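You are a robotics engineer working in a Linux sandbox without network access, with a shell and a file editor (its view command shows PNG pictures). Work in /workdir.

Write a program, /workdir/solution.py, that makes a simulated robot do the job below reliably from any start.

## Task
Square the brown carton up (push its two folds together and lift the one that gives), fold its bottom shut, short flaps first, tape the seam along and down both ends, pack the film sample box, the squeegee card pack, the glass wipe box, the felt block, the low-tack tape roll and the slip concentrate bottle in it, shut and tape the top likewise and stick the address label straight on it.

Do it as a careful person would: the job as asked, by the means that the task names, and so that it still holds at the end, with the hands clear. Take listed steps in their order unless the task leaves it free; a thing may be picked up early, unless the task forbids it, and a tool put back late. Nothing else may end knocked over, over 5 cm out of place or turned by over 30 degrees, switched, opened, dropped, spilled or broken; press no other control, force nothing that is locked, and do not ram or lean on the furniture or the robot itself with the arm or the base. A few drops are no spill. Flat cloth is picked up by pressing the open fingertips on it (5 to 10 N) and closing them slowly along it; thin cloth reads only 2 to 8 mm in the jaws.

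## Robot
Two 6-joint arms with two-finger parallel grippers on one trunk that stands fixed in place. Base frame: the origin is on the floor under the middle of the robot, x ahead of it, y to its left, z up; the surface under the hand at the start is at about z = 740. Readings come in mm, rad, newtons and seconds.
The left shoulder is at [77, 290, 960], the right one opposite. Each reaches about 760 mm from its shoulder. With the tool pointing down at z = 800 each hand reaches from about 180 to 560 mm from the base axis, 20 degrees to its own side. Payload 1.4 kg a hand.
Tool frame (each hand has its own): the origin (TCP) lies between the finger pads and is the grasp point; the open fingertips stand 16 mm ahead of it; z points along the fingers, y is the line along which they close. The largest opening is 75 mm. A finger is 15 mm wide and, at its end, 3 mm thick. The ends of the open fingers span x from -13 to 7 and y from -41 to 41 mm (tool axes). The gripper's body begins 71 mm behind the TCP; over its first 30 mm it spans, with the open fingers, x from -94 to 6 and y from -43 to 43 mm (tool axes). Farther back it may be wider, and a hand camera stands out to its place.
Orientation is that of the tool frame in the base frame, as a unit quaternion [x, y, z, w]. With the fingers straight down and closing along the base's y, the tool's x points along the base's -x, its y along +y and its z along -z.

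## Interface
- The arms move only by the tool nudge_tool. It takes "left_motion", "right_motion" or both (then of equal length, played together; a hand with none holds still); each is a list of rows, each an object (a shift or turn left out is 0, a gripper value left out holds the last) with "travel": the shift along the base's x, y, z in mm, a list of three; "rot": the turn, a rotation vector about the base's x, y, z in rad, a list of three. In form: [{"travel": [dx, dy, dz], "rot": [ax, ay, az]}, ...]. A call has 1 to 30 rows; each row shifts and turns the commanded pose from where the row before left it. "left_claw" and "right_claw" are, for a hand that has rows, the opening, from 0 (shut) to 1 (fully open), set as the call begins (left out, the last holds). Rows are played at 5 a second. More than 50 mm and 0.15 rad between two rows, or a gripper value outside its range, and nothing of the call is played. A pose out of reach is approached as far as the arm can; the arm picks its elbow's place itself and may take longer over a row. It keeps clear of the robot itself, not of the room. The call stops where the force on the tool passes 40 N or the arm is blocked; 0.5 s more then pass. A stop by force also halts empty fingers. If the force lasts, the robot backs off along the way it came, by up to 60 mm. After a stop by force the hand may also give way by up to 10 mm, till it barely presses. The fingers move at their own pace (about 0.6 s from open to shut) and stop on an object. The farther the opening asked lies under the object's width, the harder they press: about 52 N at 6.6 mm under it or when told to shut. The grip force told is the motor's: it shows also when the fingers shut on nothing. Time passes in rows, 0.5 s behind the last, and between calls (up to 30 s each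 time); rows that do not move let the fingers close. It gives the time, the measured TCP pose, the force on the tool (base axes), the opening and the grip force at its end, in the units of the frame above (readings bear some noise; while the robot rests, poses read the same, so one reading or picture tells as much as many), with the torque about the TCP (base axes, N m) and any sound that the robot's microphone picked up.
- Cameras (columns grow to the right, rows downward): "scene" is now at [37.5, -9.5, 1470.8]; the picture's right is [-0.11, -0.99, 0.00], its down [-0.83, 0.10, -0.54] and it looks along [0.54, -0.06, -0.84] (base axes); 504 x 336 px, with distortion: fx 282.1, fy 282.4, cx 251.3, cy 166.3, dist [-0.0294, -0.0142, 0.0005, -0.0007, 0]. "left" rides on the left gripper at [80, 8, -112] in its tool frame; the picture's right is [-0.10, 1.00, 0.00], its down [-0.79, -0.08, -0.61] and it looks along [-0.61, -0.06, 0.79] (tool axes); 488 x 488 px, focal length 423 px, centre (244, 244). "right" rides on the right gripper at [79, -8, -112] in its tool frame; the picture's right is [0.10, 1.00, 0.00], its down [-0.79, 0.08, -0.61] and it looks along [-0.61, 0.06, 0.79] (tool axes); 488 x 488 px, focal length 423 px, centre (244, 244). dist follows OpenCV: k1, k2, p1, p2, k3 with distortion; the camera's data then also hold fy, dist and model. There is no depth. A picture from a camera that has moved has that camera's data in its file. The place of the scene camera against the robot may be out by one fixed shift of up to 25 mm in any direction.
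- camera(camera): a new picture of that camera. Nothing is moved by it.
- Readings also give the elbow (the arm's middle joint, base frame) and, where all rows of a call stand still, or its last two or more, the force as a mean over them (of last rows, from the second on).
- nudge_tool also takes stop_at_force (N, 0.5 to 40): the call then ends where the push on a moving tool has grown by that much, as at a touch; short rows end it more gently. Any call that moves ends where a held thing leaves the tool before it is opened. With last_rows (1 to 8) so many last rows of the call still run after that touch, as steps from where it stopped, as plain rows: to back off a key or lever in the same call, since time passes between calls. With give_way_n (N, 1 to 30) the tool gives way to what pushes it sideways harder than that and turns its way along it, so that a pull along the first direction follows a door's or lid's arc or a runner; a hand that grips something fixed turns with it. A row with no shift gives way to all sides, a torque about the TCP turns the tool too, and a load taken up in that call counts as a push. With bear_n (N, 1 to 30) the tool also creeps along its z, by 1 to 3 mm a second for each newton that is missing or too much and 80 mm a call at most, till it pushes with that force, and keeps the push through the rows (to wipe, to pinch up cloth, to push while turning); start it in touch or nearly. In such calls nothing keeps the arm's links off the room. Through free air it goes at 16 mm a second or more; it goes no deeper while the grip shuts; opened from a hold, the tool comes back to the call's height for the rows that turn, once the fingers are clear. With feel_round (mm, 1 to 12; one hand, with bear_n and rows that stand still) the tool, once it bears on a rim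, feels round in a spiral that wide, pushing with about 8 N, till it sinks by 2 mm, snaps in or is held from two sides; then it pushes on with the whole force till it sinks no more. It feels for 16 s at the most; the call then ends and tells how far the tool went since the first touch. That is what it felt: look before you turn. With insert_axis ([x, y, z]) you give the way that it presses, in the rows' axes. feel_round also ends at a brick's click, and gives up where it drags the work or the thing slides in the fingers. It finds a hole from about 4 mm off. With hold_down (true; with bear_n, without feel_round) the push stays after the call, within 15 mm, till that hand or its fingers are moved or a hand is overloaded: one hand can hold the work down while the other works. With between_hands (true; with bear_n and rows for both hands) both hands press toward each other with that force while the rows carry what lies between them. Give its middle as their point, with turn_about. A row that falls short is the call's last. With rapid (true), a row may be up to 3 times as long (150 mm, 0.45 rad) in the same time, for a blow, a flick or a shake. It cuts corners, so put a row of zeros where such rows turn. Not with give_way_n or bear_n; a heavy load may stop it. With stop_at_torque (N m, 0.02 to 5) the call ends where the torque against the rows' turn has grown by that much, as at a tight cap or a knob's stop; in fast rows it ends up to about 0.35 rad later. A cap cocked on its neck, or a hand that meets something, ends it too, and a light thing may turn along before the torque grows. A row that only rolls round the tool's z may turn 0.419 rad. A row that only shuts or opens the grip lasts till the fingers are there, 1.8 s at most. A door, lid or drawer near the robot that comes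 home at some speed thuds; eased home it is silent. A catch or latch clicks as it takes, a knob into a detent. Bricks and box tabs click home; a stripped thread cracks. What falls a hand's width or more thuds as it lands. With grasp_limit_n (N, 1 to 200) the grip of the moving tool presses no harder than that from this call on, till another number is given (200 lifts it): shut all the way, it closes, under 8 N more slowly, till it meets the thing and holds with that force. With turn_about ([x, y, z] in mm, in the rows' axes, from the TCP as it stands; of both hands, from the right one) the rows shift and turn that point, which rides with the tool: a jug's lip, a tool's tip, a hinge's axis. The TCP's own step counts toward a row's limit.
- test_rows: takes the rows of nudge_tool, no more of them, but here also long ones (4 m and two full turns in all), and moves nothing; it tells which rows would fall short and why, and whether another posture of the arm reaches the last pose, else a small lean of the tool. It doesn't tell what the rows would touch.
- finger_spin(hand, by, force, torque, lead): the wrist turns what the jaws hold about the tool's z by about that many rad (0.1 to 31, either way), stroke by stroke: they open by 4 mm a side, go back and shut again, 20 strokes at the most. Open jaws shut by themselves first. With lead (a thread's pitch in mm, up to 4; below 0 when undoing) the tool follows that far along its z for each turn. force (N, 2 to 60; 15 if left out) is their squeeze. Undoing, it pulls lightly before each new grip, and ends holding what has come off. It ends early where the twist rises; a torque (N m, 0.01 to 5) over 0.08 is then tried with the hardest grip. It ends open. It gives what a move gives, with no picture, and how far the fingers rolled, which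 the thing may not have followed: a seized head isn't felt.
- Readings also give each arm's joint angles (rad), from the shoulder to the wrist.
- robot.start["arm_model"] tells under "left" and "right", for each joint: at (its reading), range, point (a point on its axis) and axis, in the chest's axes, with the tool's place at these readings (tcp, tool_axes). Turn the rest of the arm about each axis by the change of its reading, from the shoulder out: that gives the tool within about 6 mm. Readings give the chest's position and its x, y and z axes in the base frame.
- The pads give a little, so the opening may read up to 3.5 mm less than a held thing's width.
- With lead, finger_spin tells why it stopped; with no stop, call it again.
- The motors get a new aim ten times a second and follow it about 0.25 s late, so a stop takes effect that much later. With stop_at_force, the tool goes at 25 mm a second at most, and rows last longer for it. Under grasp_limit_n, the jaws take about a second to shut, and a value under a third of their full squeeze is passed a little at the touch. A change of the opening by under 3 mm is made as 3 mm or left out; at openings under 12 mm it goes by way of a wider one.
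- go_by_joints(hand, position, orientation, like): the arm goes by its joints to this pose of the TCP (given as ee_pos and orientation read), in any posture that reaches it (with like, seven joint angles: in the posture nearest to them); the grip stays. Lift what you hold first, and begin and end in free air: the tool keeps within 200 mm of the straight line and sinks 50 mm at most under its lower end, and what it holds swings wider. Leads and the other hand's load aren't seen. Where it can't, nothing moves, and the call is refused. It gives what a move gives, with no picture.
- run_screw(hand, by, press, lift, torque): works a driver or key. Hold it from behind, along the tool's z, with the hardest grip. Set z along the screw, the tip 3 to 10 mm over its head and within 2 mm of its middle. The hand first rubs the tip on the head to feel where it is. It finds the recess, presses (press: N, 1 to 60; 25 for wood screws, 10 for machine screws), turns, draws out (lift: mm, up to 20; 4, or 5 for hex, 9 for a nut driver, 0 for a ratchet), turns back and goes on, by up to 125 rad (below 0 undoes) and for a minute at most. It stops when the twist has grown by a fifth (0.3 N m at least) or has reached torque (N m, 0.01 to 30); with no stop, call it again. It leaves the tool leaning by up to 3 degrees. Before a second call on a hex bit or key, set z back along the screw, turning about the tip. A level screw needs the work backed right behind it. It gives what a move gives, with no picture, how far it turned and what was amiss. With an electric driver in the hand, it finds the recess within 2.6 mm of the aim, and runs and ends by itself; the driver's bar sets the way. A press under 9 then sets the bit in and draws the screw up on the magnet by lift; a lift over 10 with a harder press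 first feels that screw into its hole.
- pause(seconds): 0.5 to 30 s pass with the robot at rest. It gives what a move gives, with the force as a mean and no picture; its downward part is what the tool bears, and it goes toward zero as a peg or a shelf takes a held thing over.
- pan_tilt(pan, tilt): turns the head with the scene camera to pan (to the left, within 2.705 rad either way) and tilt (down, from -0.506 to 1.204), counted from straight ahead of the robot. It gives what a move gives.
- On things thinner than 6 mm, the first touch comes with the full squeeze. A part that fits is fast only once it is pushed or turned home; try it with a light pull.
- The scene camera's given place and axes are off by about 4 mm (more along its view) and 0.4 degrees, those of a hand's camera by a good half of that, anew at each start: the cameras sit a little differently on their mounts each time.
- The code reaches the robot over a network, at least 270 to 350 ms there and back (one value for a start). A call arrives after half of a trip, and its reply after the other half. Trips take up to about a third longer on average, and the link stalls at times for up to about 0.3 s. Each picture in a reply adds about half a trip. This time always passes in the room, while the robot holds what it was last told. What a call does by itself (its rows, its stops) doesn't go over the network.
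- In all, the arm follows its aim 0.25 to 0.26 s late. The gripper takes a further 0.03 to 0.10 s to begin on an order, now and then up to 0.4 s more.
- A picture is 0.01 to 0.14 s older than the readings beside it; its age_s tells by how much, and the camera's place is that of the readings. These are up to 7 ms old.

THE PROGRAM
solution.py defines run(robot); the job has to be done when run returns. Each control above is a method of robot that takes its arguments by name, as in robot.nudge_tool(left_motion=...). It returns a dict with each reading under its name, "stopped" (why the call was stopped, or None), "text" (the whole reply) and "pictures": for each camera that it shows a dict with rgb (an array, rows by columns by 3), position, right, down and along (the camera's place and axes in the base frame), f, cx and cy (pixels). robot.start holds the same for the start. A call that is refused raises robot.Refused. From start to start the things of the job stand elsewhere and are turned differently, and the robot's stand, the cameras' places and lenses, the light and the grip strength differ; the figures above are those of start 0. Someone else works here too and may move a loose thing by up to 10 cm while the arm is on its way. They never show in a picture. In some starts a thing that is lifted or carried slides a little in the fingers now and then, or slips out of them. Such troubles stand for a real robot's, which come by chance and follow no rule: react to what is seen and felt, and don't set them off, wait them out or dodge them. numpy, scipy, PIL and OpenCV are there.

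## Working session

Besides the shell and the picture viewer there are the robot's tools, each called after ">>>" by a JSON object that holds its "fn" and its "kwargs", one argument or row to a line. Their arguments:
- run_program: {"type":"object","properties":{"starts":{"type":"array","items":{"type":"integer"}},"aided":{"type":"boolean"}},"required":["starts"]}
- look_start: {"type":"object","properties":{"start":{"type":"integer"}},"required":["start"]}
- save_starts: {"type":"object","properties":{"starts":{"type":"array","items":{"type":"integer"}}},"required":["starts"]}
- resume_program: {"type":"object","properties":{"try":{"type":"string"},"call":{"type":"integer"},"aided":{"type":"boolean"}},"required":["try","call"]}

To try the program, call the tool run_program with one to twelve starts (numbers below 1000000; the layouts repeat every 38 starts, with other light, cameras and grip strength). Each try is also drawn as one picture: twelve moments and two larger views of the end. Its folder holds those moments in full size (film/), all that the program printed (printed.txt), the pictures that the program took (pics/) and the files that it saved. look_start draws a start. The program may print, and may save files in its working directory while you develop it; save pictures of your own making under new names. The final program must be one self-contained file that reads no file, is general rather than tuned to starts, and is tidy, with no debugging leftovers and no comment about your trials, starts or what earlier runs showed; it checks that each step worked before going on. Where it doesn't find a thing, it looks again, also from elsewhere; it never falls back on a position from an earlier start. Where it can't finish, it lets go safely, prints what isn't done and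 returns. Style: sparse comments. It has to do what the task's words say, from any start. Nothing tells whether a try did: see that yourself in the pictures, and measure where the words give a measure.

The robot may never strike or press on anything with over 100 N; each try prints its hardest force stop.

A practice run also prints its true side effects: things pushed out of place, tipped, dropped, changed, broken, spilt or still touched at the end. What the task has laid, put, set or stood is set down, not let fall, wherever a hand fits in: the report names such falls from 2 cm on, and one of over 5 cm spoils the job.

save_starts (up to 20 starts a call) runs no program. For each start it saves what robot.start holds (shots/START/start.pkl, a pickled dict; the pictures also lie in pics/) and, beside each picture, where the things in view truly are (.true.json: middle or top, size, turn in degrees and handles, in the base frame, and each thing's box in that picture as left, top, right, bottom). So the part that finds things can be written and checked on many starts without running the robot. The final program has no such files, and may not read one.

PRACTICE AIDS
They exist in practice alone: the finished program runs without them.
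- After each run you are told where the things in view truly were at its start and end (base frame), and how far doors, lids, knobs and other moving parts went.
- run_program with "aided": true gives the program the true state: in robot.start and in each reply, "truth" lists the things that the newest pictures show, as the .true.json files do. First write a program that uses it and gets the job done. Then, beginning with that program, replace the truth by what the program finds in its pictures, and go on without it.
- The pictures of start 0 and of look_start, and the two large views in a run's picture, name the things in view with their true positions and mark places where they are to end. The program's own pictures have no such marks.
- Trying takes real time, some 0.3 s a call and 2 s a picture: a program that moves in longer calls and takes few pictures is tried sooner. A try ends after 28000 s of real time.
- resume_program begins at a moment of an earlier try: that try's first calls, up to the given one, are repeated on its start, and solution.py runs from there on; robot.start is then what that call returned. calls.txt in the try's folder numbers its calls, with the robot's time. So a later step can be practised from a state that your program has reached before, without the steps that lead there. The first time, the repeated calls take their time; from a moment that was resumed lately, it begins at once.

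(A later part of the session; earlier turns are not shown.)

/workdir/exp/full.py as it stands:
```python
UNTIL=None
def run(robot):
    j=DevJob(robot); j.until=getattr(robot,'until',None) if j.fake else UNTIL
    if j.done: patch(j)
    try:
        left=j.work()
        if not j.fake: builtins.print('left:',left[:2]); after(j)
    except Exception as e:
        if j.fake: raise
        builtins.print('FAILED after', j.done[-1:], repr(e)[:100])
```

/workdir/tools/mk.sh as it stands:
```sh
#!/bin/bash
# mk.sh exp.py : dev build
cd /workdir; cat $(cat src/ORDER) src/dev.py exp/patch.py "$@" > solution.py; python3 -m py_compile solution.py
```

View /workdir/runs/078_start61/film.png

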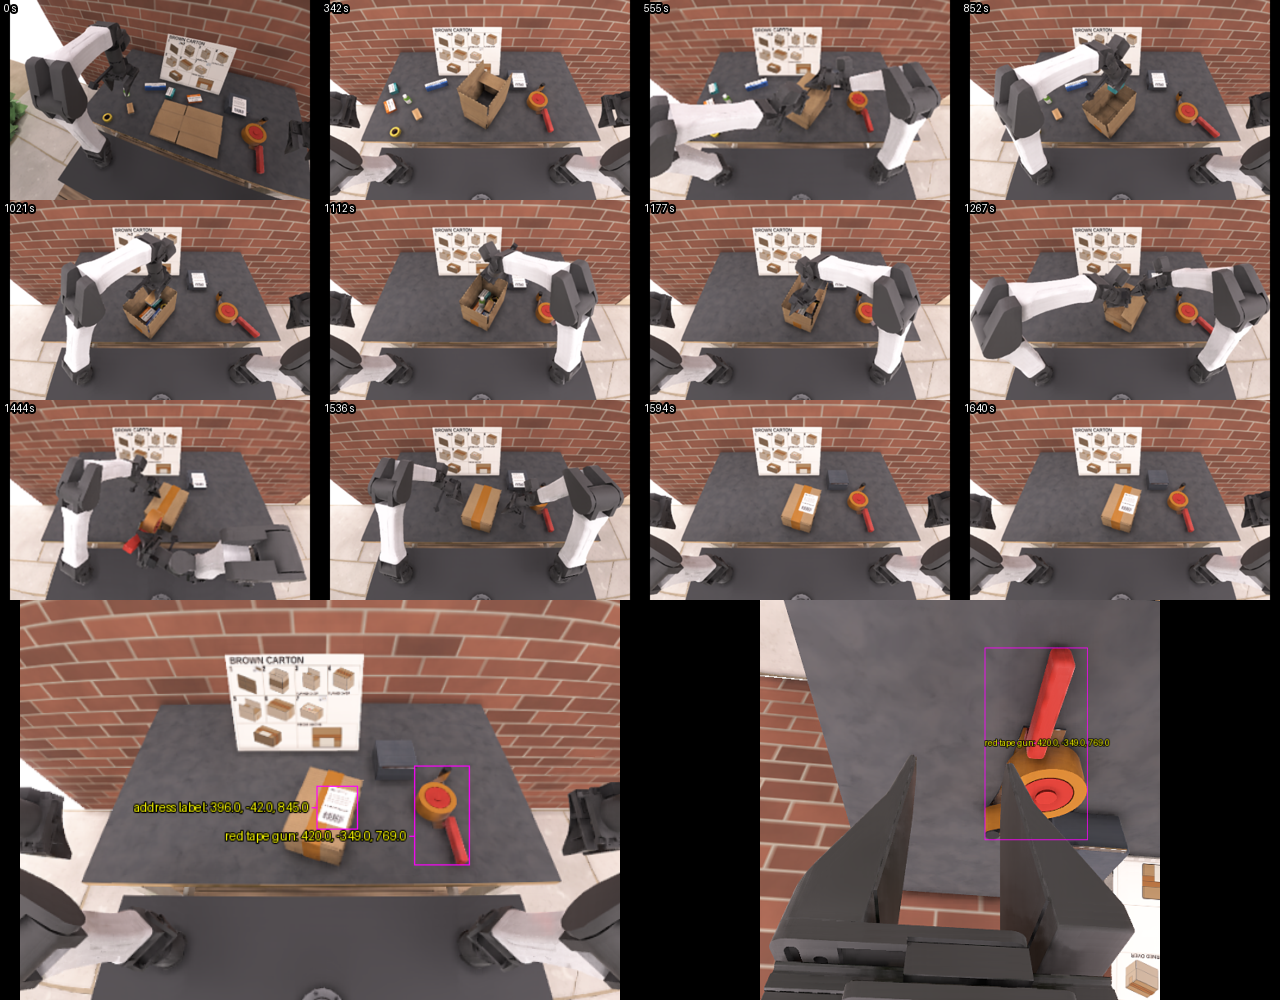

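```bash
cd /workdir; cat src/pack.py
```

```text
# ---------------------------------------------------------------- packing

class Good:
    """A thing to pack. Its pose is the middle of its underside, x along its long side; its colour begins at the height grey."""

    def __init__(self, name, size, hue, printed, slot, grip, grey=0.0):
        self.name, self.size, self.hue, self.printed = name, vec(*size), hue, printed
        self.slot, self.grip, self.grey = vec(*slot), grip, grey
        self.is_round = size[0] == size[1]
        self.wide = min(size[1] + 22, 75)
        self.pose = None

    def grips(self):
        length, _, height = self.size
        low = itertools.product((0, -10, -20, 20, 32, 42, 48), [0] if length < 80 else [0, -0.25 * length], [max(7, height / 3)])
        return [self.grip, *low] + [(56, 0, 42)] * int(height > 60)

    def solid(self, P=None):
        half = self.size / 2
        return block(self.pose if P is None else P, (-half[0], -half[1], 0), (half[0], half[1], self.size[2]))

    def shape(self, P):
        radius, height = self.size[0] / 2, self.size[2]
        if not self.is_round:
            return [cuboid(*block(P, (-radius, -self.size[1] / 2, self.grey), (radius, self.size[1] / 2, height)))]
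        return [drum(P, radius, 0, height)] if height < 2 * radius else [drum(P, radius, 0, 50), drum(P, 10.5, 50, height)]


def all_goods():
    """In packing order. The slot is on the carton's floor; the grip is lean, place along and height of the fingertips."""
    return [Good('glass wipe box', (70, 48, 28), (180, 16, 0.25), True, (70, 23, 0), (35, -8, 8)),
            Good('low-tack tape roll', (52, 52, 19), (50, 7, 0.35), False, (72, -31, 0), (35, -5, 7)),
            Good('squeegee card pack', (88, 54, 18), (22, 6, 0.4), True, (-18, 20, 0), (8, 30, 6)),
            Good('film sample box', (140, 36, 36), (219, 12, 0.33), True, (-30, -29, 0), (0, 34, 21)),
            Good('felt block', (70, 36, 24), (33, 5, 0.25), False, (-2, -28, 36), (0, 4, 8), grey=16),
            Good('slip concentrate bottle', (34, 34, 71), (95, 20, 0.25), True, (0, 19, 18), (0, 0, 24))]


def grip_on(lean, along, height):
    return pointed((along, 0, height), leaning(0, rad(lean), math.pi))


def hover(T):
    return shifted(T, 8 * EZ - 62 * T[:3, 2])


class Packing:
    def place_good(self, good, P):
        good.pose = P
        self.bot.solids[good.name] = [good.solid()]

    def find_good(self, good, h):
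        """Look at a good from close by; True if it lies about where it was thought to."""
        before = place_of(good.pose)
        x = self.confirm(h, good.name, lambda x: good.shape(level(*x)), lambda view: good_colours(view, good, good.pose[:3, 3]),
                         before, (8, 8, 1e-3 if good.is_round else 0.1))
        if x is not None:
            self.place_good(good, level(*x))
        return x is not None and norm((x - before) * (1, 1, 60)) < 15

    def waiting(self):
        return [good for good in self.goods if good.name not in self.done]

    def besides(self, *names):
        return [solid for name, group in self.bot.solids.items() if name not in names for solid in group]

    def best_grip(self, good, kinds=None, G=None):
        """How best to take a good that lies at G with the left hand: a score, its frame for that grip, and the grip."""
        G, best = good.pose if G is None else G, (-100, None, None)
        outward = heading_of(G[:3, 3] - foot('left')) - heading_of(G[:3, 0])
        turns = outward + np.radians([0, 25, -25, 50, -50, 80, -80]) if good.is_round else (0, math.pi)
        for turn, kind in itertools.product(turns, kinds or good.grips()):
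            P = G @ pose(R=rot(EZ, turn))
            T, cost = P @ grip_on(*kind), 0.1 * abs(kind[0]) + 0.05 * abs(kind[1]) + abs(wrap(turn - outward))
            if 14 - cost > best[0] and solve_arm('left', T)[1] > -0.03:
                score = self.bot.merit('left', [T, hover(T), shifted(T, 40 * EZ)], 14, skip=['arm', 'table', good.name], opening=good.wide)
                best = max(best, (score - cost, P, kind), key=rating)
        return best

    def take(self, good, P, kind):
        """Grasp and lift a good; False if it has been moved meanwhile or is not in the fingers."""
        b, grip = self.bot, grip_on(*kind)
        self.alone('left', hover(P @ grip), claw={'left': good.wide})
        b.settle('left', within=2)
        before = good.pose
        if not self.find_good(good, 'left'):
            return False
        T = good.pose @ inv(before) @ P @ grip
        b.move(left=shifted(T, (good.size[2] + 8 - kind[2]) * EZ), speed=80)
        b.settle('left', within=2, tries=2)
        stop = b.move(left=T, speed=50)
        if not stop and norm(b.error('left')) < 9:
            b.settle('left', within=2.5, tries=1)
            b.move(claw={'left': 0}, rest=4, grasp_limit_n=25)
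        self.note('gripped w%.1f' % b.width('left')) #DEV
        if abs(b.width('left') - good.size[1] + 1.5) > 5:
            b.move(claw={'left': good.wide}, rest=2)
            b.move(left=[shifted(T, (good.size[2] + 8 - kind[2]) * EZ), hover(T)], speed=90)
            return False
        del b.solids[good.name]
        b.arm['left'].grasp(0.6, np.zeros(3), beads([good.solid(inv(grip))], 18), good.wide)
        b.move(left=shifted(T, 40 * EZ), speed=90)
        return True

    def let_go(self, good, P):
        self.bot.arm['left'].release()
        self.bot.move(claw={'left': good.size[1] + 8}, rest=2)
        self.place_good(good, P)

    def access(self, good):
        """Balls that fill the room which the hand needs at a good."""
        with self.supposing(self.box, [other.name for other in self.goods]):
            _, P, kind = self.best_grip(good)
        hand = hand_balls('left', good.wide)
        return np.zeros((0, 4)) if P is None else np.c_[apply(P @ grip_on(*kind), hand[:, :3]), hand[:, 3]]

    def free_spots(self, good):
        """Places on the table for a good, out of the carton's way and if possible out of the way to the other goods."""
        others = self.besides(good.name)
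        needed = np.concatenate([self.zone] + [self.access(other) for other in self.waiting() if other is not good])
        for reach, bearing, turn in itertools.product(range(270, 640, 30), range(-27, 75, 6), (0, 30, -30)):
            P = pose(foot('left') + reach * rot(EZ, rad(bearing)) @ EX, rot(EZ, rad(bearing + turn)))
            solid = good.solid(P)
            points = beads([solid], 18)[:, :3]
            room = min(distances(points, others).min() - 28, self.on_table(points), 20)
            if room > 0 and self.off_work([solid]) > 6:
                hindrance = np.clip(8 - (distances(needed[:, :3], [solid]) - needed[:, 3]).min(), 0, 25)
                yield room - 0.6 * hindrance - 0.05 * abs(turn), P

    def lane(self, good, aside):
        """Places on the table along which a good can slide to where the left hand can take it, or else just aside."""
        start, origin = good.pose[:3, 3], np.array((20, 12))
        grid = start + 20.0 * np.stack(np.meshgrid(np.arange(-20, 12), np.arange(-12, 32), [0], indexing='ij'), -1)[:, :, 0]
        body = grid[:, :, None] + beads([good.solid()], 20)[:, :3] - start
        room = distances(body, self.besides(good.name)).min(-1) - 10
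        fixed = distances(body, self.besides(*[other.name for other in self.goods])).min(-1) - 10
        reach = [np.linalg.norm(grid - foot(h), axis=-1) for h in SIDES]
        edge = np.minimum(body[..., :2] - self.bounds[0], self.bounds[1] - body[..., :2]).min((-1, -2))
        toll = 1 + np.clip(25 - room, 0, 40) ** 2 / 60 + 30 * (np.minimum(*reach) > 725)
        toll[(fixed < min(5, fixed[tuple(origin)] - 1)) | (edge < min(15, edge[tuple(origin)] - 1))] = 1e4
        cost, steps = np.full(toll.shape, 1e4), np.hypot(*np.mgrid[-1:2, -1:2])
        cost[tuple(origin)] = 0
        for _ in range(70):
            cost = np.minimum(cost, ndimage.grey_erosion(cost, structure=-steps, mode='nearest') + toll)
        ends = (reach[0] < 680) & (grid[..., 1] > self.pack_spot[1] + 110) if aside else reach[0] < 620
        for cell in sorted(np.argwhere(ends & (cost < 1e4) & (cost > 4) & (room > 12)), key=lambda cell: cost[tuple(cell)])[:200]:
            G = shifted(good.pose, grid[tuple(cell)] - start)
            if self.off_work([good.solid(G)]) > 12 if aside else all(self.best_grip(good, G=shifted(G, k * EX))[0] > 3 for k in (15, 0)):
                cost, cells = np.pad(cost, 1, constant_values=1e5), []
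                while (cell != origin).any():
                    cells.insert(0, grid[tuple(cell)])
                    cell = cell + np.unravel_index(np.argmin(cost[cell[0]:cell[0] + 3, cell[1]:cell[1] + 3] + steps), (3, 3)) - 1
                return cells
        return []

    def drags(self, good, aside=False):
        """Ways to draw a good along its lane with a fingertip on its top; they lose a point for each place left out."""
        b, lane = self.bot, self.lane(good, aside) if good.size[2] < good.size[0] else []
        for h, lean, roll, veer in itertools.product(SIDES, (35, 48, 60, 15), (180, 120, -120), (0, 20, -20)) if lane else []:
            onward = unit(lane[min(2, len(lane) - 1)] - good.pose[:3, 3])
            top = (good.size[2] + 3) * EZ - onward * (19 if good.is_round else 0.2 * good.size[1])
            T, *path = (pointed(spot + top, leaning(heading_of(spot - foot(h)) + rad(veer), rad(lean), rad(roll))) for spot in [good.pose[:3, 3], *lane])
            if b.merit(h, [T, shifted(T, 35 * EZ)], skip=['arm', good.name], opening=0) > 2:
                path = list(itertools.takewhile(lambda U: b.merit(h, [U], skip=['arm', good.name], opening=0) > 0, path))
                if path:
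                    yield len(path) - len(lane) - 3 * (h == 'right') - 0.01 * (abs(lean - 35) + abs(veer)), h, lean, roll, T, path

    def drag(self, good, aside=False):
        b = self.bot
        h, _, _, T, path = self.choose(self.drags(good, aside), 'reach the ' + good.name, -40)
        self.alone(h, shifted(T, 35 * EZ), claw={h: 0})
        before = good.pose[:3, 3]
        if not self.find_good(good, h):
            return
        off = good.pose[:3, 3] - before
        b.move(**{h: shifted(T, off + 12 * EZ)}, speed=60)
        b.settle(h)
        b.move(**{h: shifted(T, off)}, speed=30)
        b.move(press={h: -4.5 * EZ}, least=3)
        for k in range(0, len(path), 3):
            stop = b.move(**{h: [shifted(U, off * 0.7 ** (k + i)) for i, U in enumerate(path[k:k + 3])]}, speed=50)
            self.note('dragged') #DEV
            if stop or b.error(h)[2] < -12 or norm(b.error(h)) > 25:
                break
        self.place_good(good, shifted(good.pose, (b.at(h)[:3, 3] - T[:3, 3] - off) * (1, 1, 0)))
        b.move(press={h: np.zeros(3)}, least=2)
        b.move(**{h: shifted(b.aim(h), 35 * EZ)}, speed=80)
        self.find_good(good, h)

    def obstacle(self, good):
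        """Another good that can be taken and without which this one could be."""
        for other in self.waiting():
            with self.supposing(self.box, [other.name]):
                if self.best_grip(good)[0] > 0 and self.best_grip(other)[0] > -6:
                    return other
        return None

    def shift_good(self, good, ready):
        """One step towards having a good on a free spot; ready is how much it counts that it lies well for packing."""
        b = self.bot
        score, P, kind = self.best_grip(good)
        if score < -6:
            other = self.obstacle(good)
            return self.shift_good(other, 15) if other else self.drag(good)
        grip = grip_on(*kind)

        def rated(bound, Q):
            room = b.merit('left', [Q @ grip, hover(Q @ grip)], skip=['arm', 'table', good.name], opening=good.wide)
            return -100 if room < 2 else bound + 0.5 * min(room - 15, 0) - ready * (self.best_grip(good, [good.grip], Q)[0] < 2)
        spots = [(room - ready * (solve_arm('left', Q @ grip_on(*good.grip))[1] < 0.05) + 5e-4 * good.grip[0] * norm(Q[:3, 3] - foot('left')), Q)
                 for room, Q in self.free_spots(good) if solve_arm('left', Q @ grip)[1] > 0.05]
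        Q, = self.choose([lazy_best(spots, rated)], 'put the %s down' % good.name, -50)
        if self.take(good, P, kind):
            b.travel(left=shifted(Q @ grip, 40 * EZ))
            b.move(left=shifted(Q @ grip, 12 * EZ), speed=80)
            b.settle('left', within=2, tries=1)
            b.move(left=Q @ grip, speed=30)
            self.let_go(good, Q)
            b.move(left=hover(Q @ grip), speed=100)

    def floor(self):
        """Frame on the carton's floor, x along it and away from the left shoulder."""
        B = self.box.pose
        x = B[:3, 0] * np.sign(B[:3, 0] @ (B[:3, 3] - foot('left')))
        return pose(apply(B, (0, 0, -RIM['left'])), np.column_stack([x, np.cross(EZ, x), EZ]))

    def way_in(self, good, K):
        """Tool poses from above the flaps down to the good's slot, each with the most room."""
        b = self.bot
        lean, along, height = good.grip
        spot = good.slot + (along, 0, height)
        cant = rot(EX, math.asin(np.sign(spot[1]) * max(0, abs(spot[1]) + good.size[1] / 2 - 42) / 80))
        path = [K @ pointed(spot + 3 * EZ, cant @ leaning(0, rad(lean), math.pi))]
        while apply(path[0], b.arm['left'].holds[:, :3])[:, 2].min() < TABLE + 205:
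            def options():
                for dx, dy, tilt in itertools.product((0, -4, 4, -9, 9), (0, -0.25 * spot[1] * (len(path) > 2)), (0, -3, 3, 7)):
                    if len(path) > 1 or not tilt:
                        T = K @ pointed(spot + (dx, dy, 22), cant @ leaning(0, rad(lean + tilt), math.pi))
                        score = b.merit('left', [T], 18, skip=['arm', *[g.name for g in self.goods]], opening=good.size[1] + 8)
                        yield score - 0.05 * (abs(dx) + abs(tilt)), vec(dx, dy, 22), tilt, T
            score, step, tilt, T = max(options(), key=rating)
            spot, lean = spot + step, lean + tilt
            path.insert(0, T)
        return path

    def pack(self, good):
        b = self.bot
        for _ in range(10):
            self.bring(self.pack_spot, 40)
            self.zone = beads(self.box.solids(), 30)
            score, P, kind = self.best_grip(good, [good.grip])
            if score < -3:
                self.shift_good(good, 100)
            elif self.take(good, P, kind):
                break
        else:
            raise Trouble('could not take the ' + good.name)
        self.survey()
        K = self.floor()
        path = self.way_in(good, K)
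        b.travel(left=path[0])
        self.shot('carried', 'left') #DEV
        if self.stirred():
            raise Trouble('the carton has been moved')
        b.move(left=path[1:3], speed=60)
        b.settle('left', within=2)
        b.move(left=path[3:-2], speed=45)
        b.settle('left', within=2.5, tries=1)
        b.move(left=path[-2:], speed=30)
        self.note('in') #DEV
        self.let_go(good, K @ pose(good.slot))
        b.move(left=path[-2::-1], speed=80)
        self.survey()
        for packed in self.goods if good is self.goods[-1] else []:
            b.solids.pop(packed.name, None)
```

```bash
cd /workdir; tools/mk.sh exp/full.py; cat tools/dryall.sh; cat tools/dry.py; cat src/dev.py | head -150
```

```text
#!/bin/bash
# dryall.sh layouts... : dry runs from a frozen copy, two at a time, into v/dry/N.txt
mkdir -p /workdir/v/dry; cp /workdir/solution.py /workdir/v/dry/frozen.py
export OMP_NUM_THREADS=1 OPENBLAS_NUM_THREADS=1 SOL=/workdir/v/dry/frozen.py
printf '%s\n' "$@" | xargs -P ${P:-2} -I{} sh -c 'python3 /workdir/tools/dry.py {} > /workdir/v/dry/{}.txt 2>&1'
"""dry.py LAYOUT|CKFILE : run solution.py against a kinematic fake with perfect sight"""
import sys,glob,os
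exec(compile(open(os.environ.get('SOL','/workdir/solution.py')).read(),os.environ.get('SOL','/workdir/solution.py'),'exec'))
def layout(s):
    T={}
    for c in ('left','right','scene'): T.update({x['name']:x for x in json.load(open('/workdir/shots/%d/pics/000_%s.true.json'%(s,c)))['things']})
    if 'brown carton' not in T:
        i=T.get('brown carton inside')
        if i: a=rad(i['yaw']); c=vec(*i['top'][:2])+45*vec(-math.sin(a),math.cos(a))
        else:
            i=T['brown carton back wall']; a=heading_of(i['axis'])+math.pi/2; c=vec(*i['centre'][:2])-150*vec(math.cos(a),math.sin(a))
        T['brown carton']=dict(centre=[*c,742],yaw=deg(wrap(a)))
    c=T['brown carton']['centre']
    T.setdefault('red tape gun',dict(centre=[c[0]+24,c[1]-431,769],yaw=0)); T.setdefault('address label',dict(centre=[c[0]+185,c[1]-320,815],yaw=-90))
    for g in all_goods(): T.setdefault(g.name,dict(centre=[c[0]+60,520,750],yaw=0))
    return T
class Fake:
    fake=True; Refused=RuntimeError
    def __init__(s,arg): s.start=pickle.load(open('/workdir/shots/15/start.pkl','rb')); s.t=0; s.n=0; s.arg=arg; s.claw={}; s.w=0; s.firm=False
    def setup(s,j):
        s.b=b=j.bot; s.j=j; s.held={}; s.was={}
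        def survey(*a,**k): j.box.__dict__.update(j.box.settled().__dict__); j.mind_carton(); return True
        def confirm(h,name,shape,colours,x,spread): return np.array(x,float)
        j.look=lambda *a: None; j.see_grip=lambda *a: None; j.held_label=lambda: j.vantage('left',apply(b.aim('right'),hanging()[[8,9,22,23]]),['load']) or setattr(s,'stuck',1) or np.eye(4); j.laid_label=lambda: j.retire() or (j.seam('top')@pose((0,29,0)) if getattr(s,'stuck',0) else None); j.survey=survey; j.confirm=confirm; j.take_stock=lambda: j.retire() or []; j.find_flat=survey; j.tape_shown=lambda end: j.retire() or (1.0,50); j.begin=j.retire
        if not s.arg.isdigit(): j.restore(s.arg); b.last=s.reply(0); return
        T=layout(int(s.arg)); W=pickle.load(open('/workdir/v/fixed.pkl','rb'))[int(s.arg)]
        c=T['brown carton']; j.box=lying(*place_of(level(*c['centre'][:2],rad(c['yaw']))@pose((75,0,0)))); survey()
        px=(W['poster'][0][0]@pose(-W['poster'][0][1]*(1,0,1)))[0,3] if W['poster'] else 690; py=c['centre'][1]+20
        j.bounds=np.array([(max(185,px-462),-700),(px+270,py+590)]); b.solids['poster']=[block(level(px,py,0)@pose(R=rot(EY,0.52)),(0,-217,0),(124,217,334))]
        c=T['red tape gun']; j.gun_lies(level(*c['centre'][:2],rad(c['yaw']),GUN_LEVEL))
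        c=T['address label']; j.label_lies(level(*c['centre'][:2],rad(c['yaw']+90),LABEL_LEVEL))
        for g in j.goods: c=T[g.name]; j.place_good(g,level(*c['centre'][:2],rad(c['yaw'])))
    def reply(s,dt):
        s.t+=dt; s.n+=1; s.b.heard+='rip'; r={**s.start,'time_s':s.t,'stopped':None,'text':''}
        for h,a in s.b.arm.items():
            T=arm_points(h,a.joints(a.aim)[0])[4]; r[h+'_ee_pos']=T[:3,3]; r[h+'_orientation']=Rotation.from_matrix(T[:3,:3]).as_quat(); r[h+'_width']=s.width(h,a)
        return r
    def width(s,h,a):
        w=s.claw.get(h,a.opening); j=s.j; p=a.aim[:3,3]
        if w>0: s.held.pop(h,None); s.was[h]=round(w); return w
        if h not in s.held:
            near=[(distances(p[None],[g.solid()])[0]+(0 if s.firm else 99),g.size[1]-1.5) for g in j.goods]+[(distances(p[None],gun_solids(j.gun))[0],21.8),(distances(p[None],j.box.solids())[0]-(22 if s.was.get(h)==60 else 3),3.0)]
            d,x=min(near); s.held[h]=x if d<8 else 0
        return s.held[h]
    def nudge_tool(s,**k):
        s.claw.update({h:75*k[h+'_claw'] for h in SIDES if h+'_claw' in k}); s.firm=k.get('grasp_limit_n',25 if s.firm else 200)<200
        return s.reply(0.9+0.2*len(k.get('left_motion') or k['right_motion']))
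    def pause(s,seconds): return s.reply(seconds)
    def pan_tilt(s,**k): return s.reply(1)
if __name__=='__main__':
  for a in sys.argv[1:]:
    F=Fake(a); t=time.time(); print('==',a)
    try: F.until=os.environ.get('U'); run(F)
    except Trouble as e: print('TROUBLE',e,'after',F.j.done[-1:])
    print('dry: %d calls, %.0f s sim, %.1f s cpu'%(F.n,F.t,time.time()-t))


import time, json, sys, pickle
np.set_printoptions(precision=1, suppress=True, linewidth=200)
T0 = time.time()
QUIET = [False]
def _log(self, hands):
    L = self.last
    for h in hands:
        if QUIET[0]: break
        T = self.at(h); a = self.aim(h)
        print('  [%.1f] %s p%s e%s r%s F%s w%.1f' % (L['time_s'], h[0], T[:3, 3].round(0).astype(int), (T[:3, 3] - a[:3, 3]).round(1), np.degrees(rotvec(T @ inv(a))).round(0).astype(int), self.push(h), L[h + '_width']))
    extra = [l for l in L['text'].split('\n') if not any(l.startswith(k) for k in ('time_s', 'left_', 'right_', 'chest', 'head pan', 'left joints', 'right joints'))]
    extra = [l for l in extra if l and not l.startswith('stops so far')]
    if VERBOSE[0] > 1: print('RAW', ' '.join('%s lead %s F%s' % (h[0], (self.arm[h].sent[:3, 3] - self.reading(h)[:3, 3]).round(), L[h + '_contact_force']) for h in SIDES))
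    for h, arm in self.arm.items():
        T = things(L); arm.__dict__.setdefault('rel', None)
        if not arm.taken or not len(arm.holds): arm.rel = None; continue
        c = [(norm(vec(*x['centre']) - self.at(h)[:3, 3]), n) for n, x in T.items() if 'centre' in x and (n == 'red tape gun' if h == 'right' else n in [g.name for g in all_goods()])]
        if c and min(c)[0] < 110:
            x = T[min(c)[1]]; p = apply(inv(self.at(h)), apply(GAUGE[0], x['centre']))
            if arm.rel is not None and norm(p - arm.rel) > 3.5: print('   INHAND [%.1f]' % L['time_s'], min(c)[1][:8], arm.rel.round(), '->', p.round(), 'w%.1f' % self.width(h))
            if arm.rel is None or norm(p - arm.rel) > 3.5: arm.rel = p
    if L['stopped'] or extra: print('   >> [%.1f]' % L['time_s'], ' / '.join(extra)[:300])
Bot.log = _log
GAUGE = [np.eye(4)]
def things(r):
    t = r.get('truth') or []
    t = t['things'] if isinstance(t, dict) else t
    return {x['name']: x for x in t}
def snap(b, cam='scene', note='', show='carton'):
    r = b.robot.camera(camera=cam)
    T = things(r); o = []
    for n, x in T.items():
        if any(k in n for k in show.split(',')) and 'inside' not in n:
            n = n.replace('brown carton ', '').replace(' flap', '').replace('bottom', 'B').replace('top', 'T')
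            if 'now' in x: o.append('%s %d' % (n, x['now']) + (' c%s' % [int(a) for a in x['centre']] if 'wall' in n else ''))
            else: o.append('%s %s y%d t%d' % (n, [int(a) for a in x['centre']], x['yaw'], x['tilt']))
    print('SNAP', cam, note, 'wall %.0f' % (time.time() - T0), '; '.join(o))
    return r
NCALL = [0]
class Counted:
    def __init__(s, r): s.r = r; s.start = r.start; s.Refused = r.Refused
    def __getattr__(s, n):
        f = getattr(s.r, n)
        def g(**k):
            NCALL[0] += 1
            return f(**k)
        return g
def devbot(robot, start=None):
    import os
    robot = Counted(robot)
    b = Bot(robot); S = robot.start
    if robot.start['time_s'] > 0:
        import glob
        c = []
        for f in glob.glob('/workdir/ck/%s_*.pkl' % start):
            t, x = map(float, os.path.basename(f)[:-4].split('_')[1:3])
            if -0.3 < S['time_s'] - t < 1.6 and abs(x - S['left_ee_pos'][0]) < 1.5: c.append((-os.path.getmtime(f), f))
        key = min(c)[1][9:]
        b.arm, b.memo = pickle.load(open('/workdir/' + key, 'rb'))
        b.arm = {h: Arm.__new__(Arm) for h in SIDES} if False else {h: _arm(d) for h, d in b.arm.items()}
    else:
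        b.memo = {}
        S = pickle.load(open('/workdir/v/skew.pkl', 'rb'))
        for h in SIDES:
            b.arm[h].skew = S[str(start), h]; b.resync(h)
    b.start = start; b.solids = b.memo.setdefault('solids', {})
    return b
def _arm(d):
    a = Arm.__new__(Arm); a.opening, a.holds = 0.0, np.zeros((0, 4)); a.__dict__.update(d); return a
def ck(b, note=''):
    L = b.last
    pickle.dump(({h: a.__dict__ for h, a in b.arm.items()}, b.memo), open('/workdir/ck/%s_%.1f_%.1f.pkl' % (b.start, L['time_s'], L['left_ee_pos'][0]), 'wb'))
    print('CK', note, L['time_s'], 'call +%d' % NCALL[0])
def tip(p, R): return pose(np.asarray(p, float) - R @ vec(0, 0, 16), R)
def live(b, keys='wall'):
    T = things(b.last); o = []
    for n, x in T.items():
        if any(k in n for k in keys.split(',')) and 'inside' not in n:
            n = n.replace('brown carton ', '').replace(' flap', '').replace('bottom', 'B').replace('top', 'T')
            if 'now' in x: o.append('%s %d' % (n, x['now']) + (' c%s' % [int(a) for a in x['centre']] if 'wall' in n else ''))
            else: o.append('%s %s y%d t%d' % (n, [int(a) for a in x['centre']], x['yaw'], x['tilt']))
    return '; '.join(o)
def true_carton(r):
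    T = things(r); i = T['brown carton inside']
    return i
CAM = {'left': pose((80, 8, -112), np.column_stack([unit([-0.10, 1, 0]), unit(np.cross([-0.61, -0.06, 0.79], [-0.10, 1, 0])), unit([-0.61, -0.06, 0.79])])),
       'right': pose((79, -8, -112), np.column_stack([unit([0.10, 1, 0]), unit(np.cross([-0.61, 0.06, 0.79], [0.10, 1, 0])), unit([-0.61, 0.06, 0.79])]))}
def look(h, target, d, dist, up):
    """tool pose so that the camera looks along d at target; 'up' = where picture top points"""
    d = unit(d); y = -unit(np.asarray(up, float) - d * np.dot(up, d)); C = pose(np.asarray(target, float) - d * dist, np.column_stack([np.cross(y, d), y, d]))
    U, _, V = np.linalg.svd(CAM[h][:3, :3])
    return C @ turned(np.eye(4), EX, rad(-6)) @ inv(pose(CAM[h][:3, 3], U @ V))
def save_view(b, h, name):
    r = b.robot.camera(camera=h); p = dict(r['pictures'][h]); v = View(p)
    if h in SIDES: P = b.at(h) @ inv(b.reading(h)) @ v.pose @ small(b.arm[h].skew[16:22])
    else: P = v.pose
    pickle.dump((p, P, {k: b.at(k) for k in SIDES}, things(r)), open(name + '.pkl', 'wb'))
    return r
def gun_true(r):
    g = [x for n, x in things(r).items() if 'gun' in n]
    return pose(g[0]['centre'], rot(EZ, rad(g[0]['yaw']))) if g else None
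def gunpose(B, s, z, lam):
    x = vec(-math.sin(lam), 0, -math.cos(lam)); y = vec(-math.cos(lam), 0, math.sin(lam)); R = np.column_stack([x, y, np.cross(x, y)])
    return B @ pose(vec(s, 0, z) - R @ vec(142, -50, 0), R)
def extra(b):
    return [l for l in b.last['text'].split('\n') if not any(l.startswith(k) for k in ('time_s', 'left_', 'right_', 'chest', 'head pan', 'left joints', 'right joints'))]
def box_true(r):
    """box frame: x to right wall, z to top, y to front wall; shear angle"""
    T = things(r); w = [x['now'] for n, x in T.items() if n.endswith(('left wall', 'right wall'))] + [180 - x['now'] for n, x in T.items() if n.endswith('back wall')]
    th = rad(np.mean(w)) if w else rad(88); c, s = 75 * math.cos(th), 75 * math.sin(th)
    M = dict(front=(-c, s + 1.75), back=(c, -s - 1.75), left=(-111.75, 0), right=(111.75, 0)); P = []; Q = []
    for n, x in T.items():
        k = n.split()[2:]
        if n == 'brown carton': P.append((*M['front'], 0)); Q.append(x['centre'])
        elif n == 'brown carton inside': P.append((-c, s - 74.2, -45)); Q.append(x['top'])
        elif n.startswith('brown') and k[-1] == 'wall': P.append((*M[k[0]], 0)); Q.append(x['centre'])
        elif n.startswith('brown') and k[-1] == 'flap':
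            P.append((*M[k[0]], (50.5 if k[0] in ('front', 'back') else 46.8) * (1 if k[1] == 'top' else -1))); Q.append(x['pivot'])
    if len(P) < 3: return None, th
    P, Q = np.array(P), np.array(Q); U, S, V = np.linalg.svd((Q - Q.mean(0)).T @ (P - P.mean(0)))
    if S[1] < 500: return None, th
    R = U @ np.diag([1, 1, np.linalg.det(U @ V)]) @ V
    return pose(Q.mean(0) - R @ P.mean(0), R), th
def boxline(b, r=None):
    r = r or b.last; B, th = box_true(r)
    f = ' '.join('%s%s%d' % (n.split()[2][0].upper(), n.split()[3][0], x['now']) for n, x in sorted(things(r).items(), key=lambda a: a[0].split()[::-1]) if n.endswith('flap') and abs(x['now']) >= 2)
    if B is None: return 'nobox ' + f
    return 'box %d,%d,%d yaw%.0f%s sh%.0f %s' % (*B[:3, 3], deg(math.atan2(B[1, 0], B[0, 0])), (' z%.2f,%.2f,%.2f' % tuple(B[:3, 2])) * int(abs(B[2, 2]) < 0.9995), deg(th), f)
def state(b, note=''):
    print(note, '%.0fs' % b.last['time_s'], boxline(b), '|', ' '.join('%s e%d,%d,%d F%d,%d,%d' % (h[0], *b.error(h).round(), *b.push(h).round()) for h in SIDES), b.last['stopped'] or '')
def scene(b):
    r = b.robot.camera(camera='scene'); b.last = {**b.last, 'truth': r.get('truth')}; return r

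def true_world(b, start=None):
    T = {}
    for c in ('scene', 'left', 'right'): T.update({x['name']: x for x in json.load(open('/workdir/shots/%d/pics/000_%s.true.json' % (b.start, c)))['things']})
    T.update(things(b.last))
    for n, x in T.items():
        if 'size' in x and 'centre' in x and not n.startswith('brown'):
            b.solids[n] = [(pose(x['centre'], rot(EZ, rad(x['yaw']))), vec(*x['size']) / 2)]
    if b.start == 15:
        b.solids['poster'] = [block(np.eye(4), (720, -180, 740), (950, 240, 1010))]
        b.solids.setdefault('label feeder', [block(pose((656, -285, 777)), (-85, -60, -37), (60, 60, 40))])
        b.solids.setdefault('red tape gun', [(pose((475, -390, 769)), vec(160, 70, 29))])
    see_box(b)
def see_box(b):
    B, th = box_true(b.last)
    if B is not None:
```

```bash
cd /workdir; cat src/bot.py
```

```text
# ---------------------------------------------------------------- motion

class Trouble(Exception):
    pass


TIP = vec(0, 0, 16)
STIFFNESS = vec(80, 80, 80, 10, 10, 10)
LAG = np.radians([0.25, 0.6, 0.55, 0.35, 0.5, 0.4])
PLAY = np.radians([0.16, 0.04, 0.02, 0.04, 0.04, 0.05])
FLEX = np.radians([0.0, -0.05, -0.03, -0.66, -0.95, -0.1])
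# An arm's errors: joint zeros, extra flex of four joints, the shift and turn of its foot, and those of its camera.
SKEW_USUAL = np.r_[np.radians([0, 0.3, -0.15]), np.zeros(9), -1.7, 0, rad(-0.88), np.zeros(7)]
SKEW_SPREAD = np.r_[np.radians([0.4, 0.4, 0.35, 2.6, 1.3, 2.4, 0.015, 0.04, 0.15, 0.2]),
                    8, 2.5, 2, np.radians([0.2, 0.35, 0.25]), 1.6, 1.3, 4.5, np.radians([0.15, 0.1, 0.15])]


def small(x):
    return pose(x[:3], Rotation.from_rotvec(x[3:6]).as_matrix())


def twist(T):
    return np.r_[T[:3, 3], rotvec(T)]


def joint_axes(side, q):
    s = SIGN[side]
    shoulder, elbow, wrist, palm, T = arm_points(side, q)
    t = vec(s * math.sin(q[0]), math.cos(q[0]), 0)
    axes = np.array([-s * EZ, t, t, t, s * unit(np.cross(palm - wrist, t)), -s * T[:3, 2]])
    return np.array([vec(60, s * 300, 960), shoulder, elbow, wrist, palm, palm]), axes, T


def torques(side, q, point, force):
    """Joint torques (N m) made by a force at a point."""
    origins, axes, _ = joint_axes(side, q)
    return (np.cross(point - origins, force) * axes).sum(1) / 1000


def own_weight(side, q):
    shoulder, elbow, wrist, palm, T = arm_points(side, q)
    origins, axes, _ = joint_axes(side, q)
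    total = np.zeros(6)
    for count, mass, point in ((2, 1.2, (shoulder + elbow) / 2), (3, 1.0, (elbow + wrist) / 2), (4, 0.45, wrist),
                               (5, 0.4, palm), (6, 0.7, apply(T, (-38, 0, -95)))):
        total[:count] += (np.cross(point - origins, -9.81e-3 * mass * EZ) * axes).sum(1)[:count]
    return total


class Arm:
    """One arm: what it was told, and how its true pose differs from its readings."""

    def __init__(self, side, reading):
        self.side = side
        self.skew = SKEW_USUAL
        self.sent = reading
        self.way = np.zeros(6)
        self.trim = np.zeros(6)
        self.load = (0.0, np.zeros(3))
        self.press, self.contact = np.zeros(3), TIP
        self.opening, self.holds, self.taken = 75.0, np.zeros((0, 4)), None
        self.aim = self.true(reading)

    def grasp(self, weight, centre, holds, opening):
        """Note a thing as held, with the pose and opening at which it can be set down again."""
        self.load, self.holds, self.taken = (weight, centre), holds, (self.aim, opening)

    def release(self):
        self.load, self.holds, self.taken = (0.0, np.zeros(3)), np.zeros((0, 4)), None

    def balls(self, Q, opening=None, skip=()):
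        hand = hand_balls(self.side, self.opening if opening is None else opening, 'fingers' not in skip)
        return arm_balls(self.side, Q, hand if 'load' in skip else np.r_[hand, self.holds])

    def carried(self, q):
        """Joint torques from the thing in the hand and from the push that is asked for."""
        weight, centre = self.load
        if not weight and not self.press.any():
            return np.zeros(6)
        T = arm_points(self.side, q)[4]
        return torques(self.side, q, apply(T, centre), -weight * EZ) + torques(self.side, q, apply(T, self.contact), -self.press)

    def bent(self, q, skew, way):
        flex = FLEX + np.r_[0, skew[6:10], 0]
        return skew[:6] - flex * (own_weight(self.side, q) + self.carried(q)) - PLAY * way

    def mount(self, skew):
        foot = pose((60, SIGN[self.side] * 300, 960))
        return foot @ small(skew[10:16]) @ inv(foot)

    def true(self, reading, skew=None, way=None):
        skew, way = self.skew if skew is None else skew, self.way if way is None else way
        q = solve_arm(self.side, reading)[0]
        bent = arm_points(self.side, q + self.bent(q, skew, way))[4]
        return self.mount(skew) @ bent @ inv(arm_points(self.side, q)[4]) @ reading

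    def joints(self, T):
        """Motor angles that bring the tool truly to T, and their distance from the limits."""
        q, margin = solve_arm(self.side, inv(self.mount(self.skew)) @ T)
        reach = min(q[2] - FORE_BEND - 0.15, margin if q[2] <= FORE_BEND + 1e-6 else 9)
        q = q - self.bent(q, self.skew, self.way)
        return q, float(min((q - LOW).min(), (HIGH - q).min(), reach))

    def reached(self, q):
        return self.true(arm_points(self.side, q)[4])

    def order(self, T, press):
        """The pose to command next, with friction and load allowed for."""
        step = self.joints(T)[0] - self.joints(self.aim)[0]
        self.way = np.clip(self.way + step / rad(0.15), -1, 1)
        self.trim = self.trim * np.exp(-abs(step) / 0.12)
        self.aim, self.press = T, press
        q = self.joints(T)[0]
        lead = np.clip(self.carried(q) / STIFFNESS, -0.43, 0.43)
        if press.any():
            lead *= min(1, 112 / (1 + norm(arm_points(self.side, q - lead)[4][:3, 3] - arm_points(self.side, q)[4][:3, 3])))
        q = q + LAG * self.way + self.trim - lead
        self.sent = arm_points(self.side, np.clip(q, LOW + 0.012, HIGH - 0.012))[4]
        return self.sent


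class Bot:
    """Both arms, moved in true base coordinates."""

    def __init__(self, robot):
        self.robot = robot
        self.last = robot.start
        self.arm = {h: Arm(h, self.reading(h)) for h in SIDES}
        self.solids, self.shroud = {}, []
        self.heard = ''

    def reading(self, h):
        return pose(self.last[h + '_ee_pos'], Rotation.from_quat(self.last[h + '_orientation']).as_matrix())

    def at(self, h):
        return self.arm[h].true(self.reading(h))

    def aim(self, h):
        return self.arm[h].aim

    def width(self, h):
        return self.last[h + '_width']

    def error(self, h):
        return self.at(h)[:3, 3] - self.aim(h)[:3, 3]

    def push(self, h):
        """The outer force on the tool, from how far the joints stand off their aims."""
        arm = self.arm[h]
        q = solve_arm(h, self.reading(h))[0]
        off = (q - solve_arm(h, arm.sent)[0] + LAG * arm.way) * STIFFNESS - arm.carried(q)
        point = apply(self.at(h), arm.contact)
        J = np.column_stack([torques(h, q, point, e) for e in np.eye(3)])
        noise = LAG * STIFFNESS
        return np.linalg.lstsq(J / noise[:, None], off / noise, rcond=None)[0] - arm.press

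    def move(self, left=None, right=None, speed=180.0, spin=0.6, claw=None, rest=0, press=None, least=1, **options):
        """Play lists of poses, both hands in step; returns why it stopped early, or None."""
        paths = {h: [p] if isinstance(p, np.ndarray) else list(p) for h, p in zip(SIDES, (left, right)) if p is not None}
        for h in [*(claw or {}), *(press or {})]:
            paths.setdefault(h, [self.aim(h)])
        tracks = {h: [self.aim(h)] for h in paths}
        for k in range(max(len(p) for p in paths.values())):
            ends = {h: (tracks[h][-1], p[min(k, len(p) - 1)]) for h, p in paths.items()}
            n = max(max(norm(b[:3, 3] - a[:3, 3]) / speed, norm(rotvec(b @ inv(a))) / spin) for a, b in ends.values())
            n = max(1, math.ceil(5 * n - 1e-6), least)
            for h, (a, b) in ends.items():
                tracks[h] += [blend(a, b, (i + 1) / n) for i in range(n)]
        for h, t in tracks.items():
            t += [t[-1]] * rest
            worst = min((self.arm[h].joints(T) for T in t), key=lambda a: a[1])
            if worst[1] < -0.01: print('  !! margin', h, round(worst[1], 2), [round(float(a), 2) for a in worst[0]]) #DEV
        count = len(next(iter(tracks.values()))) - 1
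        chunk = math.ceil(count / math.ceil(count / 26))
        rise = np.minimum(np.arange(count + 1) / (count - rest), 1)[:, None]
        for h in tracks:
            now = self.arm[h].press
            tracks[h] = list(zip(tracks[h], now + rise * (np.asarray((press or {}).get(h, now)) - now)))
        for i in range(0, count, chunk):
            stop = self.play({h: t[i:i + chunk + 1] for h, t in tracks.items()}, claw or {}, options)
            if stop:
                return stop
        return None

    def play(self, tracks, claw, options):
        orders = {h: [self.arm[h].sent] + [self.arm[h].order(*step) for step in t[1:]] for h, t in tracks.items()}
        options = {'grasp_limit_n': 200, **options} if claw else options
        while len(next(iter(orders.values()))) > 1:
            fine = {h: o[:1] for h, o in orders.items()}
            for k in range(len(next(iter(orders.values()))) - 1):
                n = max(max(norm(o[k + 1][:3, 3] - o[k][:3, 3]) / 49.5, norm(rotvec(o[k + 1] @ inv(o[k]))) / 0.149) for o in orders.values())
                n = max(1, math.ceil(n))
                for h, o in orders.items():
                    fine[h] += [blend(o[k], o[k + 1], (i + 1) / n) for i in range(n)]
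            call = {h + '_motion': [{'travel': (B[:3, 3] - A[:3, 3]).tolist(), 'rot': rotvec(B @ inv(A)).tolist()}
                                    for A, B in zip(o[:30], o[1:31])] for h, o in fine.items()}
            call.update({h + '_claw': float(np.clip(w / 75.0, 0, 1)) for h, w in claw.items()})
            try:
                self.last = self.robot.nudge_tool(**call, **options)
            except self.robot.Refused as why:
                self.pause(0.5)
                self.last = {**self.last, 'stopped': 'refused: %s' % why}
            for h, w in claw.items():
                self.arm[h].opening = max(w, min(self.width(h), self.arm[h].opening))
            self.heard += ' '.join(re.findall(r'heard: ([^\n]*)', self.last['text']))
            self.log(tracks) #DEV
            stop = self.last['stopped'] or ('out of reach' if 'out of reach' in self.last['text'] else None)
            if not stop and any(norm(self.push(h)) > 18 + norm(self.last[h + '_contact_force']) for h in SIDES):
                stop = 'the push gave way'
            if not stop:
                orders = {h: o[30:] for h, o in fine.items()}
            elif 'left the tool' in stop:
                lost = [h for h in tracks if self.arm[h].taken and OTHER[h] + ' hand' not in stop]
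                if lost:
                    self.arm[lost[0]].release()
                    for h in tracks:
                        self.resync(h)
                    raise Trouble('a thing slipped out of the %s hand' % lost[0])
                row = int(re.search(r'row (\d+)', stop)[1])
                orders = {h: [self.reading(h)] + o[min(row, len(o) - 1):] for h, o in fine.items()}
            else:
                for h in SIDES if re.search('blocked|gave way', stop) else tracks:
                    self.resync(h)
                return stop
        return None

    def pause(self, seconds):
        self.last = self.robot.pause(seconds=seconds)

    def resync(self, h):
        arm = self.arm[h]
        arm.sent, arm.way, arm.trim, arm.press = self.reading(h), np.zeros(6), np.zeros(6), np.zeros(3)
        arm.aim = self.at(h)

    def rebase(self, h):
        """In free air: if the hand is not where it was sent, take its orders to have been those that led to where it is."""
        arm = self.arm[h]
        if norm(self.error(h)) > 6:
            print('   rebase', h, self.error(h)) #DEV
            arm.aim, arm.trim = self.at(h), np.zeros(6)
            arm.order(arm.aim, np.zeros(3))

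    def settle(self, *hands, within=1.5, tries=3):
        """In free air: trim the orders till the hands are where they were sent."""
        for _ in range(tries):
            off = [h for h in hands if norm(self.error(h)) > within]
            if not off:
                break
            for h in off:
                arm = self.arm[h]
                arm.trim = np.clip(arm.trim + 0.8 * (arm.joints(arm.aim)[0] - solve_arm(h, self.reading(h))[0]), -0.15, 0.15)
            self.move(**{h: self.aim(h) for h in off})

    def posture(self, h, T=None):
        return solve_arm(h, self.aim(h) if T is None else T)[0]

    def gaps(self, h, Q, skip=(), other=None, opening=None, instead=None):
        """Least distance of an arm from the room and from the other arm, for each posture."""
        mine = centres, radii = self.arm[h].balls(Q, opening, skip)
        solids = [s for name, group in {**self.solids, **(instead or {})}.items() if name not in skip for s in group]
        gap = (distances(centres, solids) - radii).min(1)
        gap = np.minimum(gap, (distances(centres[:, 2:], BODY) - radii[2:]).min(1) - 5)
        gap = np.minimum(gap, ball_gaps((centres[:, :2], radii[:2]), (centres[:, 9:], radii[9:])))
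        if 'table' not in skip:
            gap = np.minimum(gap, (centres[..., 2] - radii).min(1) - TABLE)
        if 'arm' not in skip:
            gap = np.minimum(gap, ball_gaps(mine, self.arm[OTHER[h]].balls(self.posture(OTHER[h]) if other is None else other)) - 5)
        return gap

    def merit(self, h, poses, enough=25.0, **how):
        """How well an arm can take these poses, in mm of clearance; negative where it cannot."""
        solved = [self.arm[h].joints(T) for T in poses]
        slack = min(m for _, m in solved) - 0.03
        if slack < 0:
            return 100 * slack - 100
        return min(float(self.gaps(h, np.array([self.posture(h, T) for T in poses]), **how).min()), 200 * slack, enough)

    def reachable(self, h, T):
        """The pose drawn towards the arm's foot as far as is needed to reach it."""
        poses = [shifted(T, k * unit(foot(h) - T[:3, 3]) * (1, 1, 0)) for k in range(0, 140, 10)]
        return next((U for U in poses if self.arm[h].joints(U)[1] > 0.03), T)

    def travel(self, left=None, right=None, claw=None, speed=240.0):
        """Go to poses through free air, round whatever is known to stand in the way."""
        goals = {h: T for h, T in zip(SIDES, (left, right)) if T is not None}
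        claw = claw or {}
        ends = {h: (self.posture(h), self.posture(h, T)) for h, T in goals.items()}

        def test(h, other, clear):
            opening = max(self.arm[h].opening, claw.get(h, 0))

            def room(Q):
                centres, radii = self.arm[h].balls(Q, opening)
                return np.array([self.gaps(h, Q, other=other, opening=opening), (distances(centres, self.shroud) - radii).min(1) + 15])
            (a, b), need = ends[h], room(np.array(ends[h])).T[..., None] - 1
            limit = min(0.12, *[(np.minimum(q - LOW, HIGH - q)).min() - 1e-3 for q in ends[h]])

            def free(Q):
                least = np.minimum(*[k + 0.2 * np.linalg.norm((Q - q) * REACH, axis=1) for k, q in zip(need, (a, b))])
                inside = (np.minimum(Q - LOW, HIGH - Q).min(1) > limit) & (Q[:, 2] > min(0.5, a[2], b[2]) - 1e-3)
                return inside & (room(Q) > np.minimum(clear, least)).all(0)
            return free
        for clear, order in itertools.product((28, 10, 0), itertools.permutations(goals)):
            ways, other = {}, None
            for h in order:
                blocked = self.gaps(h, ends[h][1], skip=[*self.solids, 'table'], other=other)[0] < -3
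                ways[h] = None if blocked else find_way(*ends[h], test(h, other, clear))
                other = ends[h][1]
            if all(ways.values()):
                break
        else:
            raise Trouble('no free way for the %s arm' % ' and '.join(goals))
        paths = {h: self.rows_along(h, ways[h], goals[h], speed) for h in order}
        moves = [{h: path} for h, path in paths.items()]
        if len(paths) == 2:
            n = max(map(len, paths.values()))
            both = {h: p + p[-1:] * (n - len(p)) for h, p in paths.items()}
            gaps = ball_gaps(*[self.arm[h].balls(np.array([self.posture(h, T) for T in p])) for h, p in both.items()])
            if gaps.min() > min(50.0, gaps[0] - 1, gaps[-1] - 1):
                moves = [both]
        for move in moves:
            stop = self.move(**move, claw={h: w for h, w in claw.items() if h in move}, speed=245, spin=0.745)
            if stop:
                raise Trouble('an arm was stopped on its way: ' + stop)

    def rows_along(self, h, way, goal, speed):
        """Poses a row apart along a joint-space path, easing off at its corners."""
        poses = []
        for a, b in zip(way, way[1:]):
            Ts = [arm_points(h, q)[4] for q in np.linspace(a, b, 9)]
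            n = 8 * max(max(norm(B[:3, 3] - A[:3, 3]), 300 * norm(rotvec(B @ inv(A)))) for A, B in zip(Ts, Ts[1:])) / (0.17 * speed)
            steps = np.linspace(0, 1, math.ceil(n + 1e-6) + 1)[1:]
            poses += [arm_points(h, a + (b - a) * t)[4] for t in steps]
        return poses[:-1] + [goal]
```

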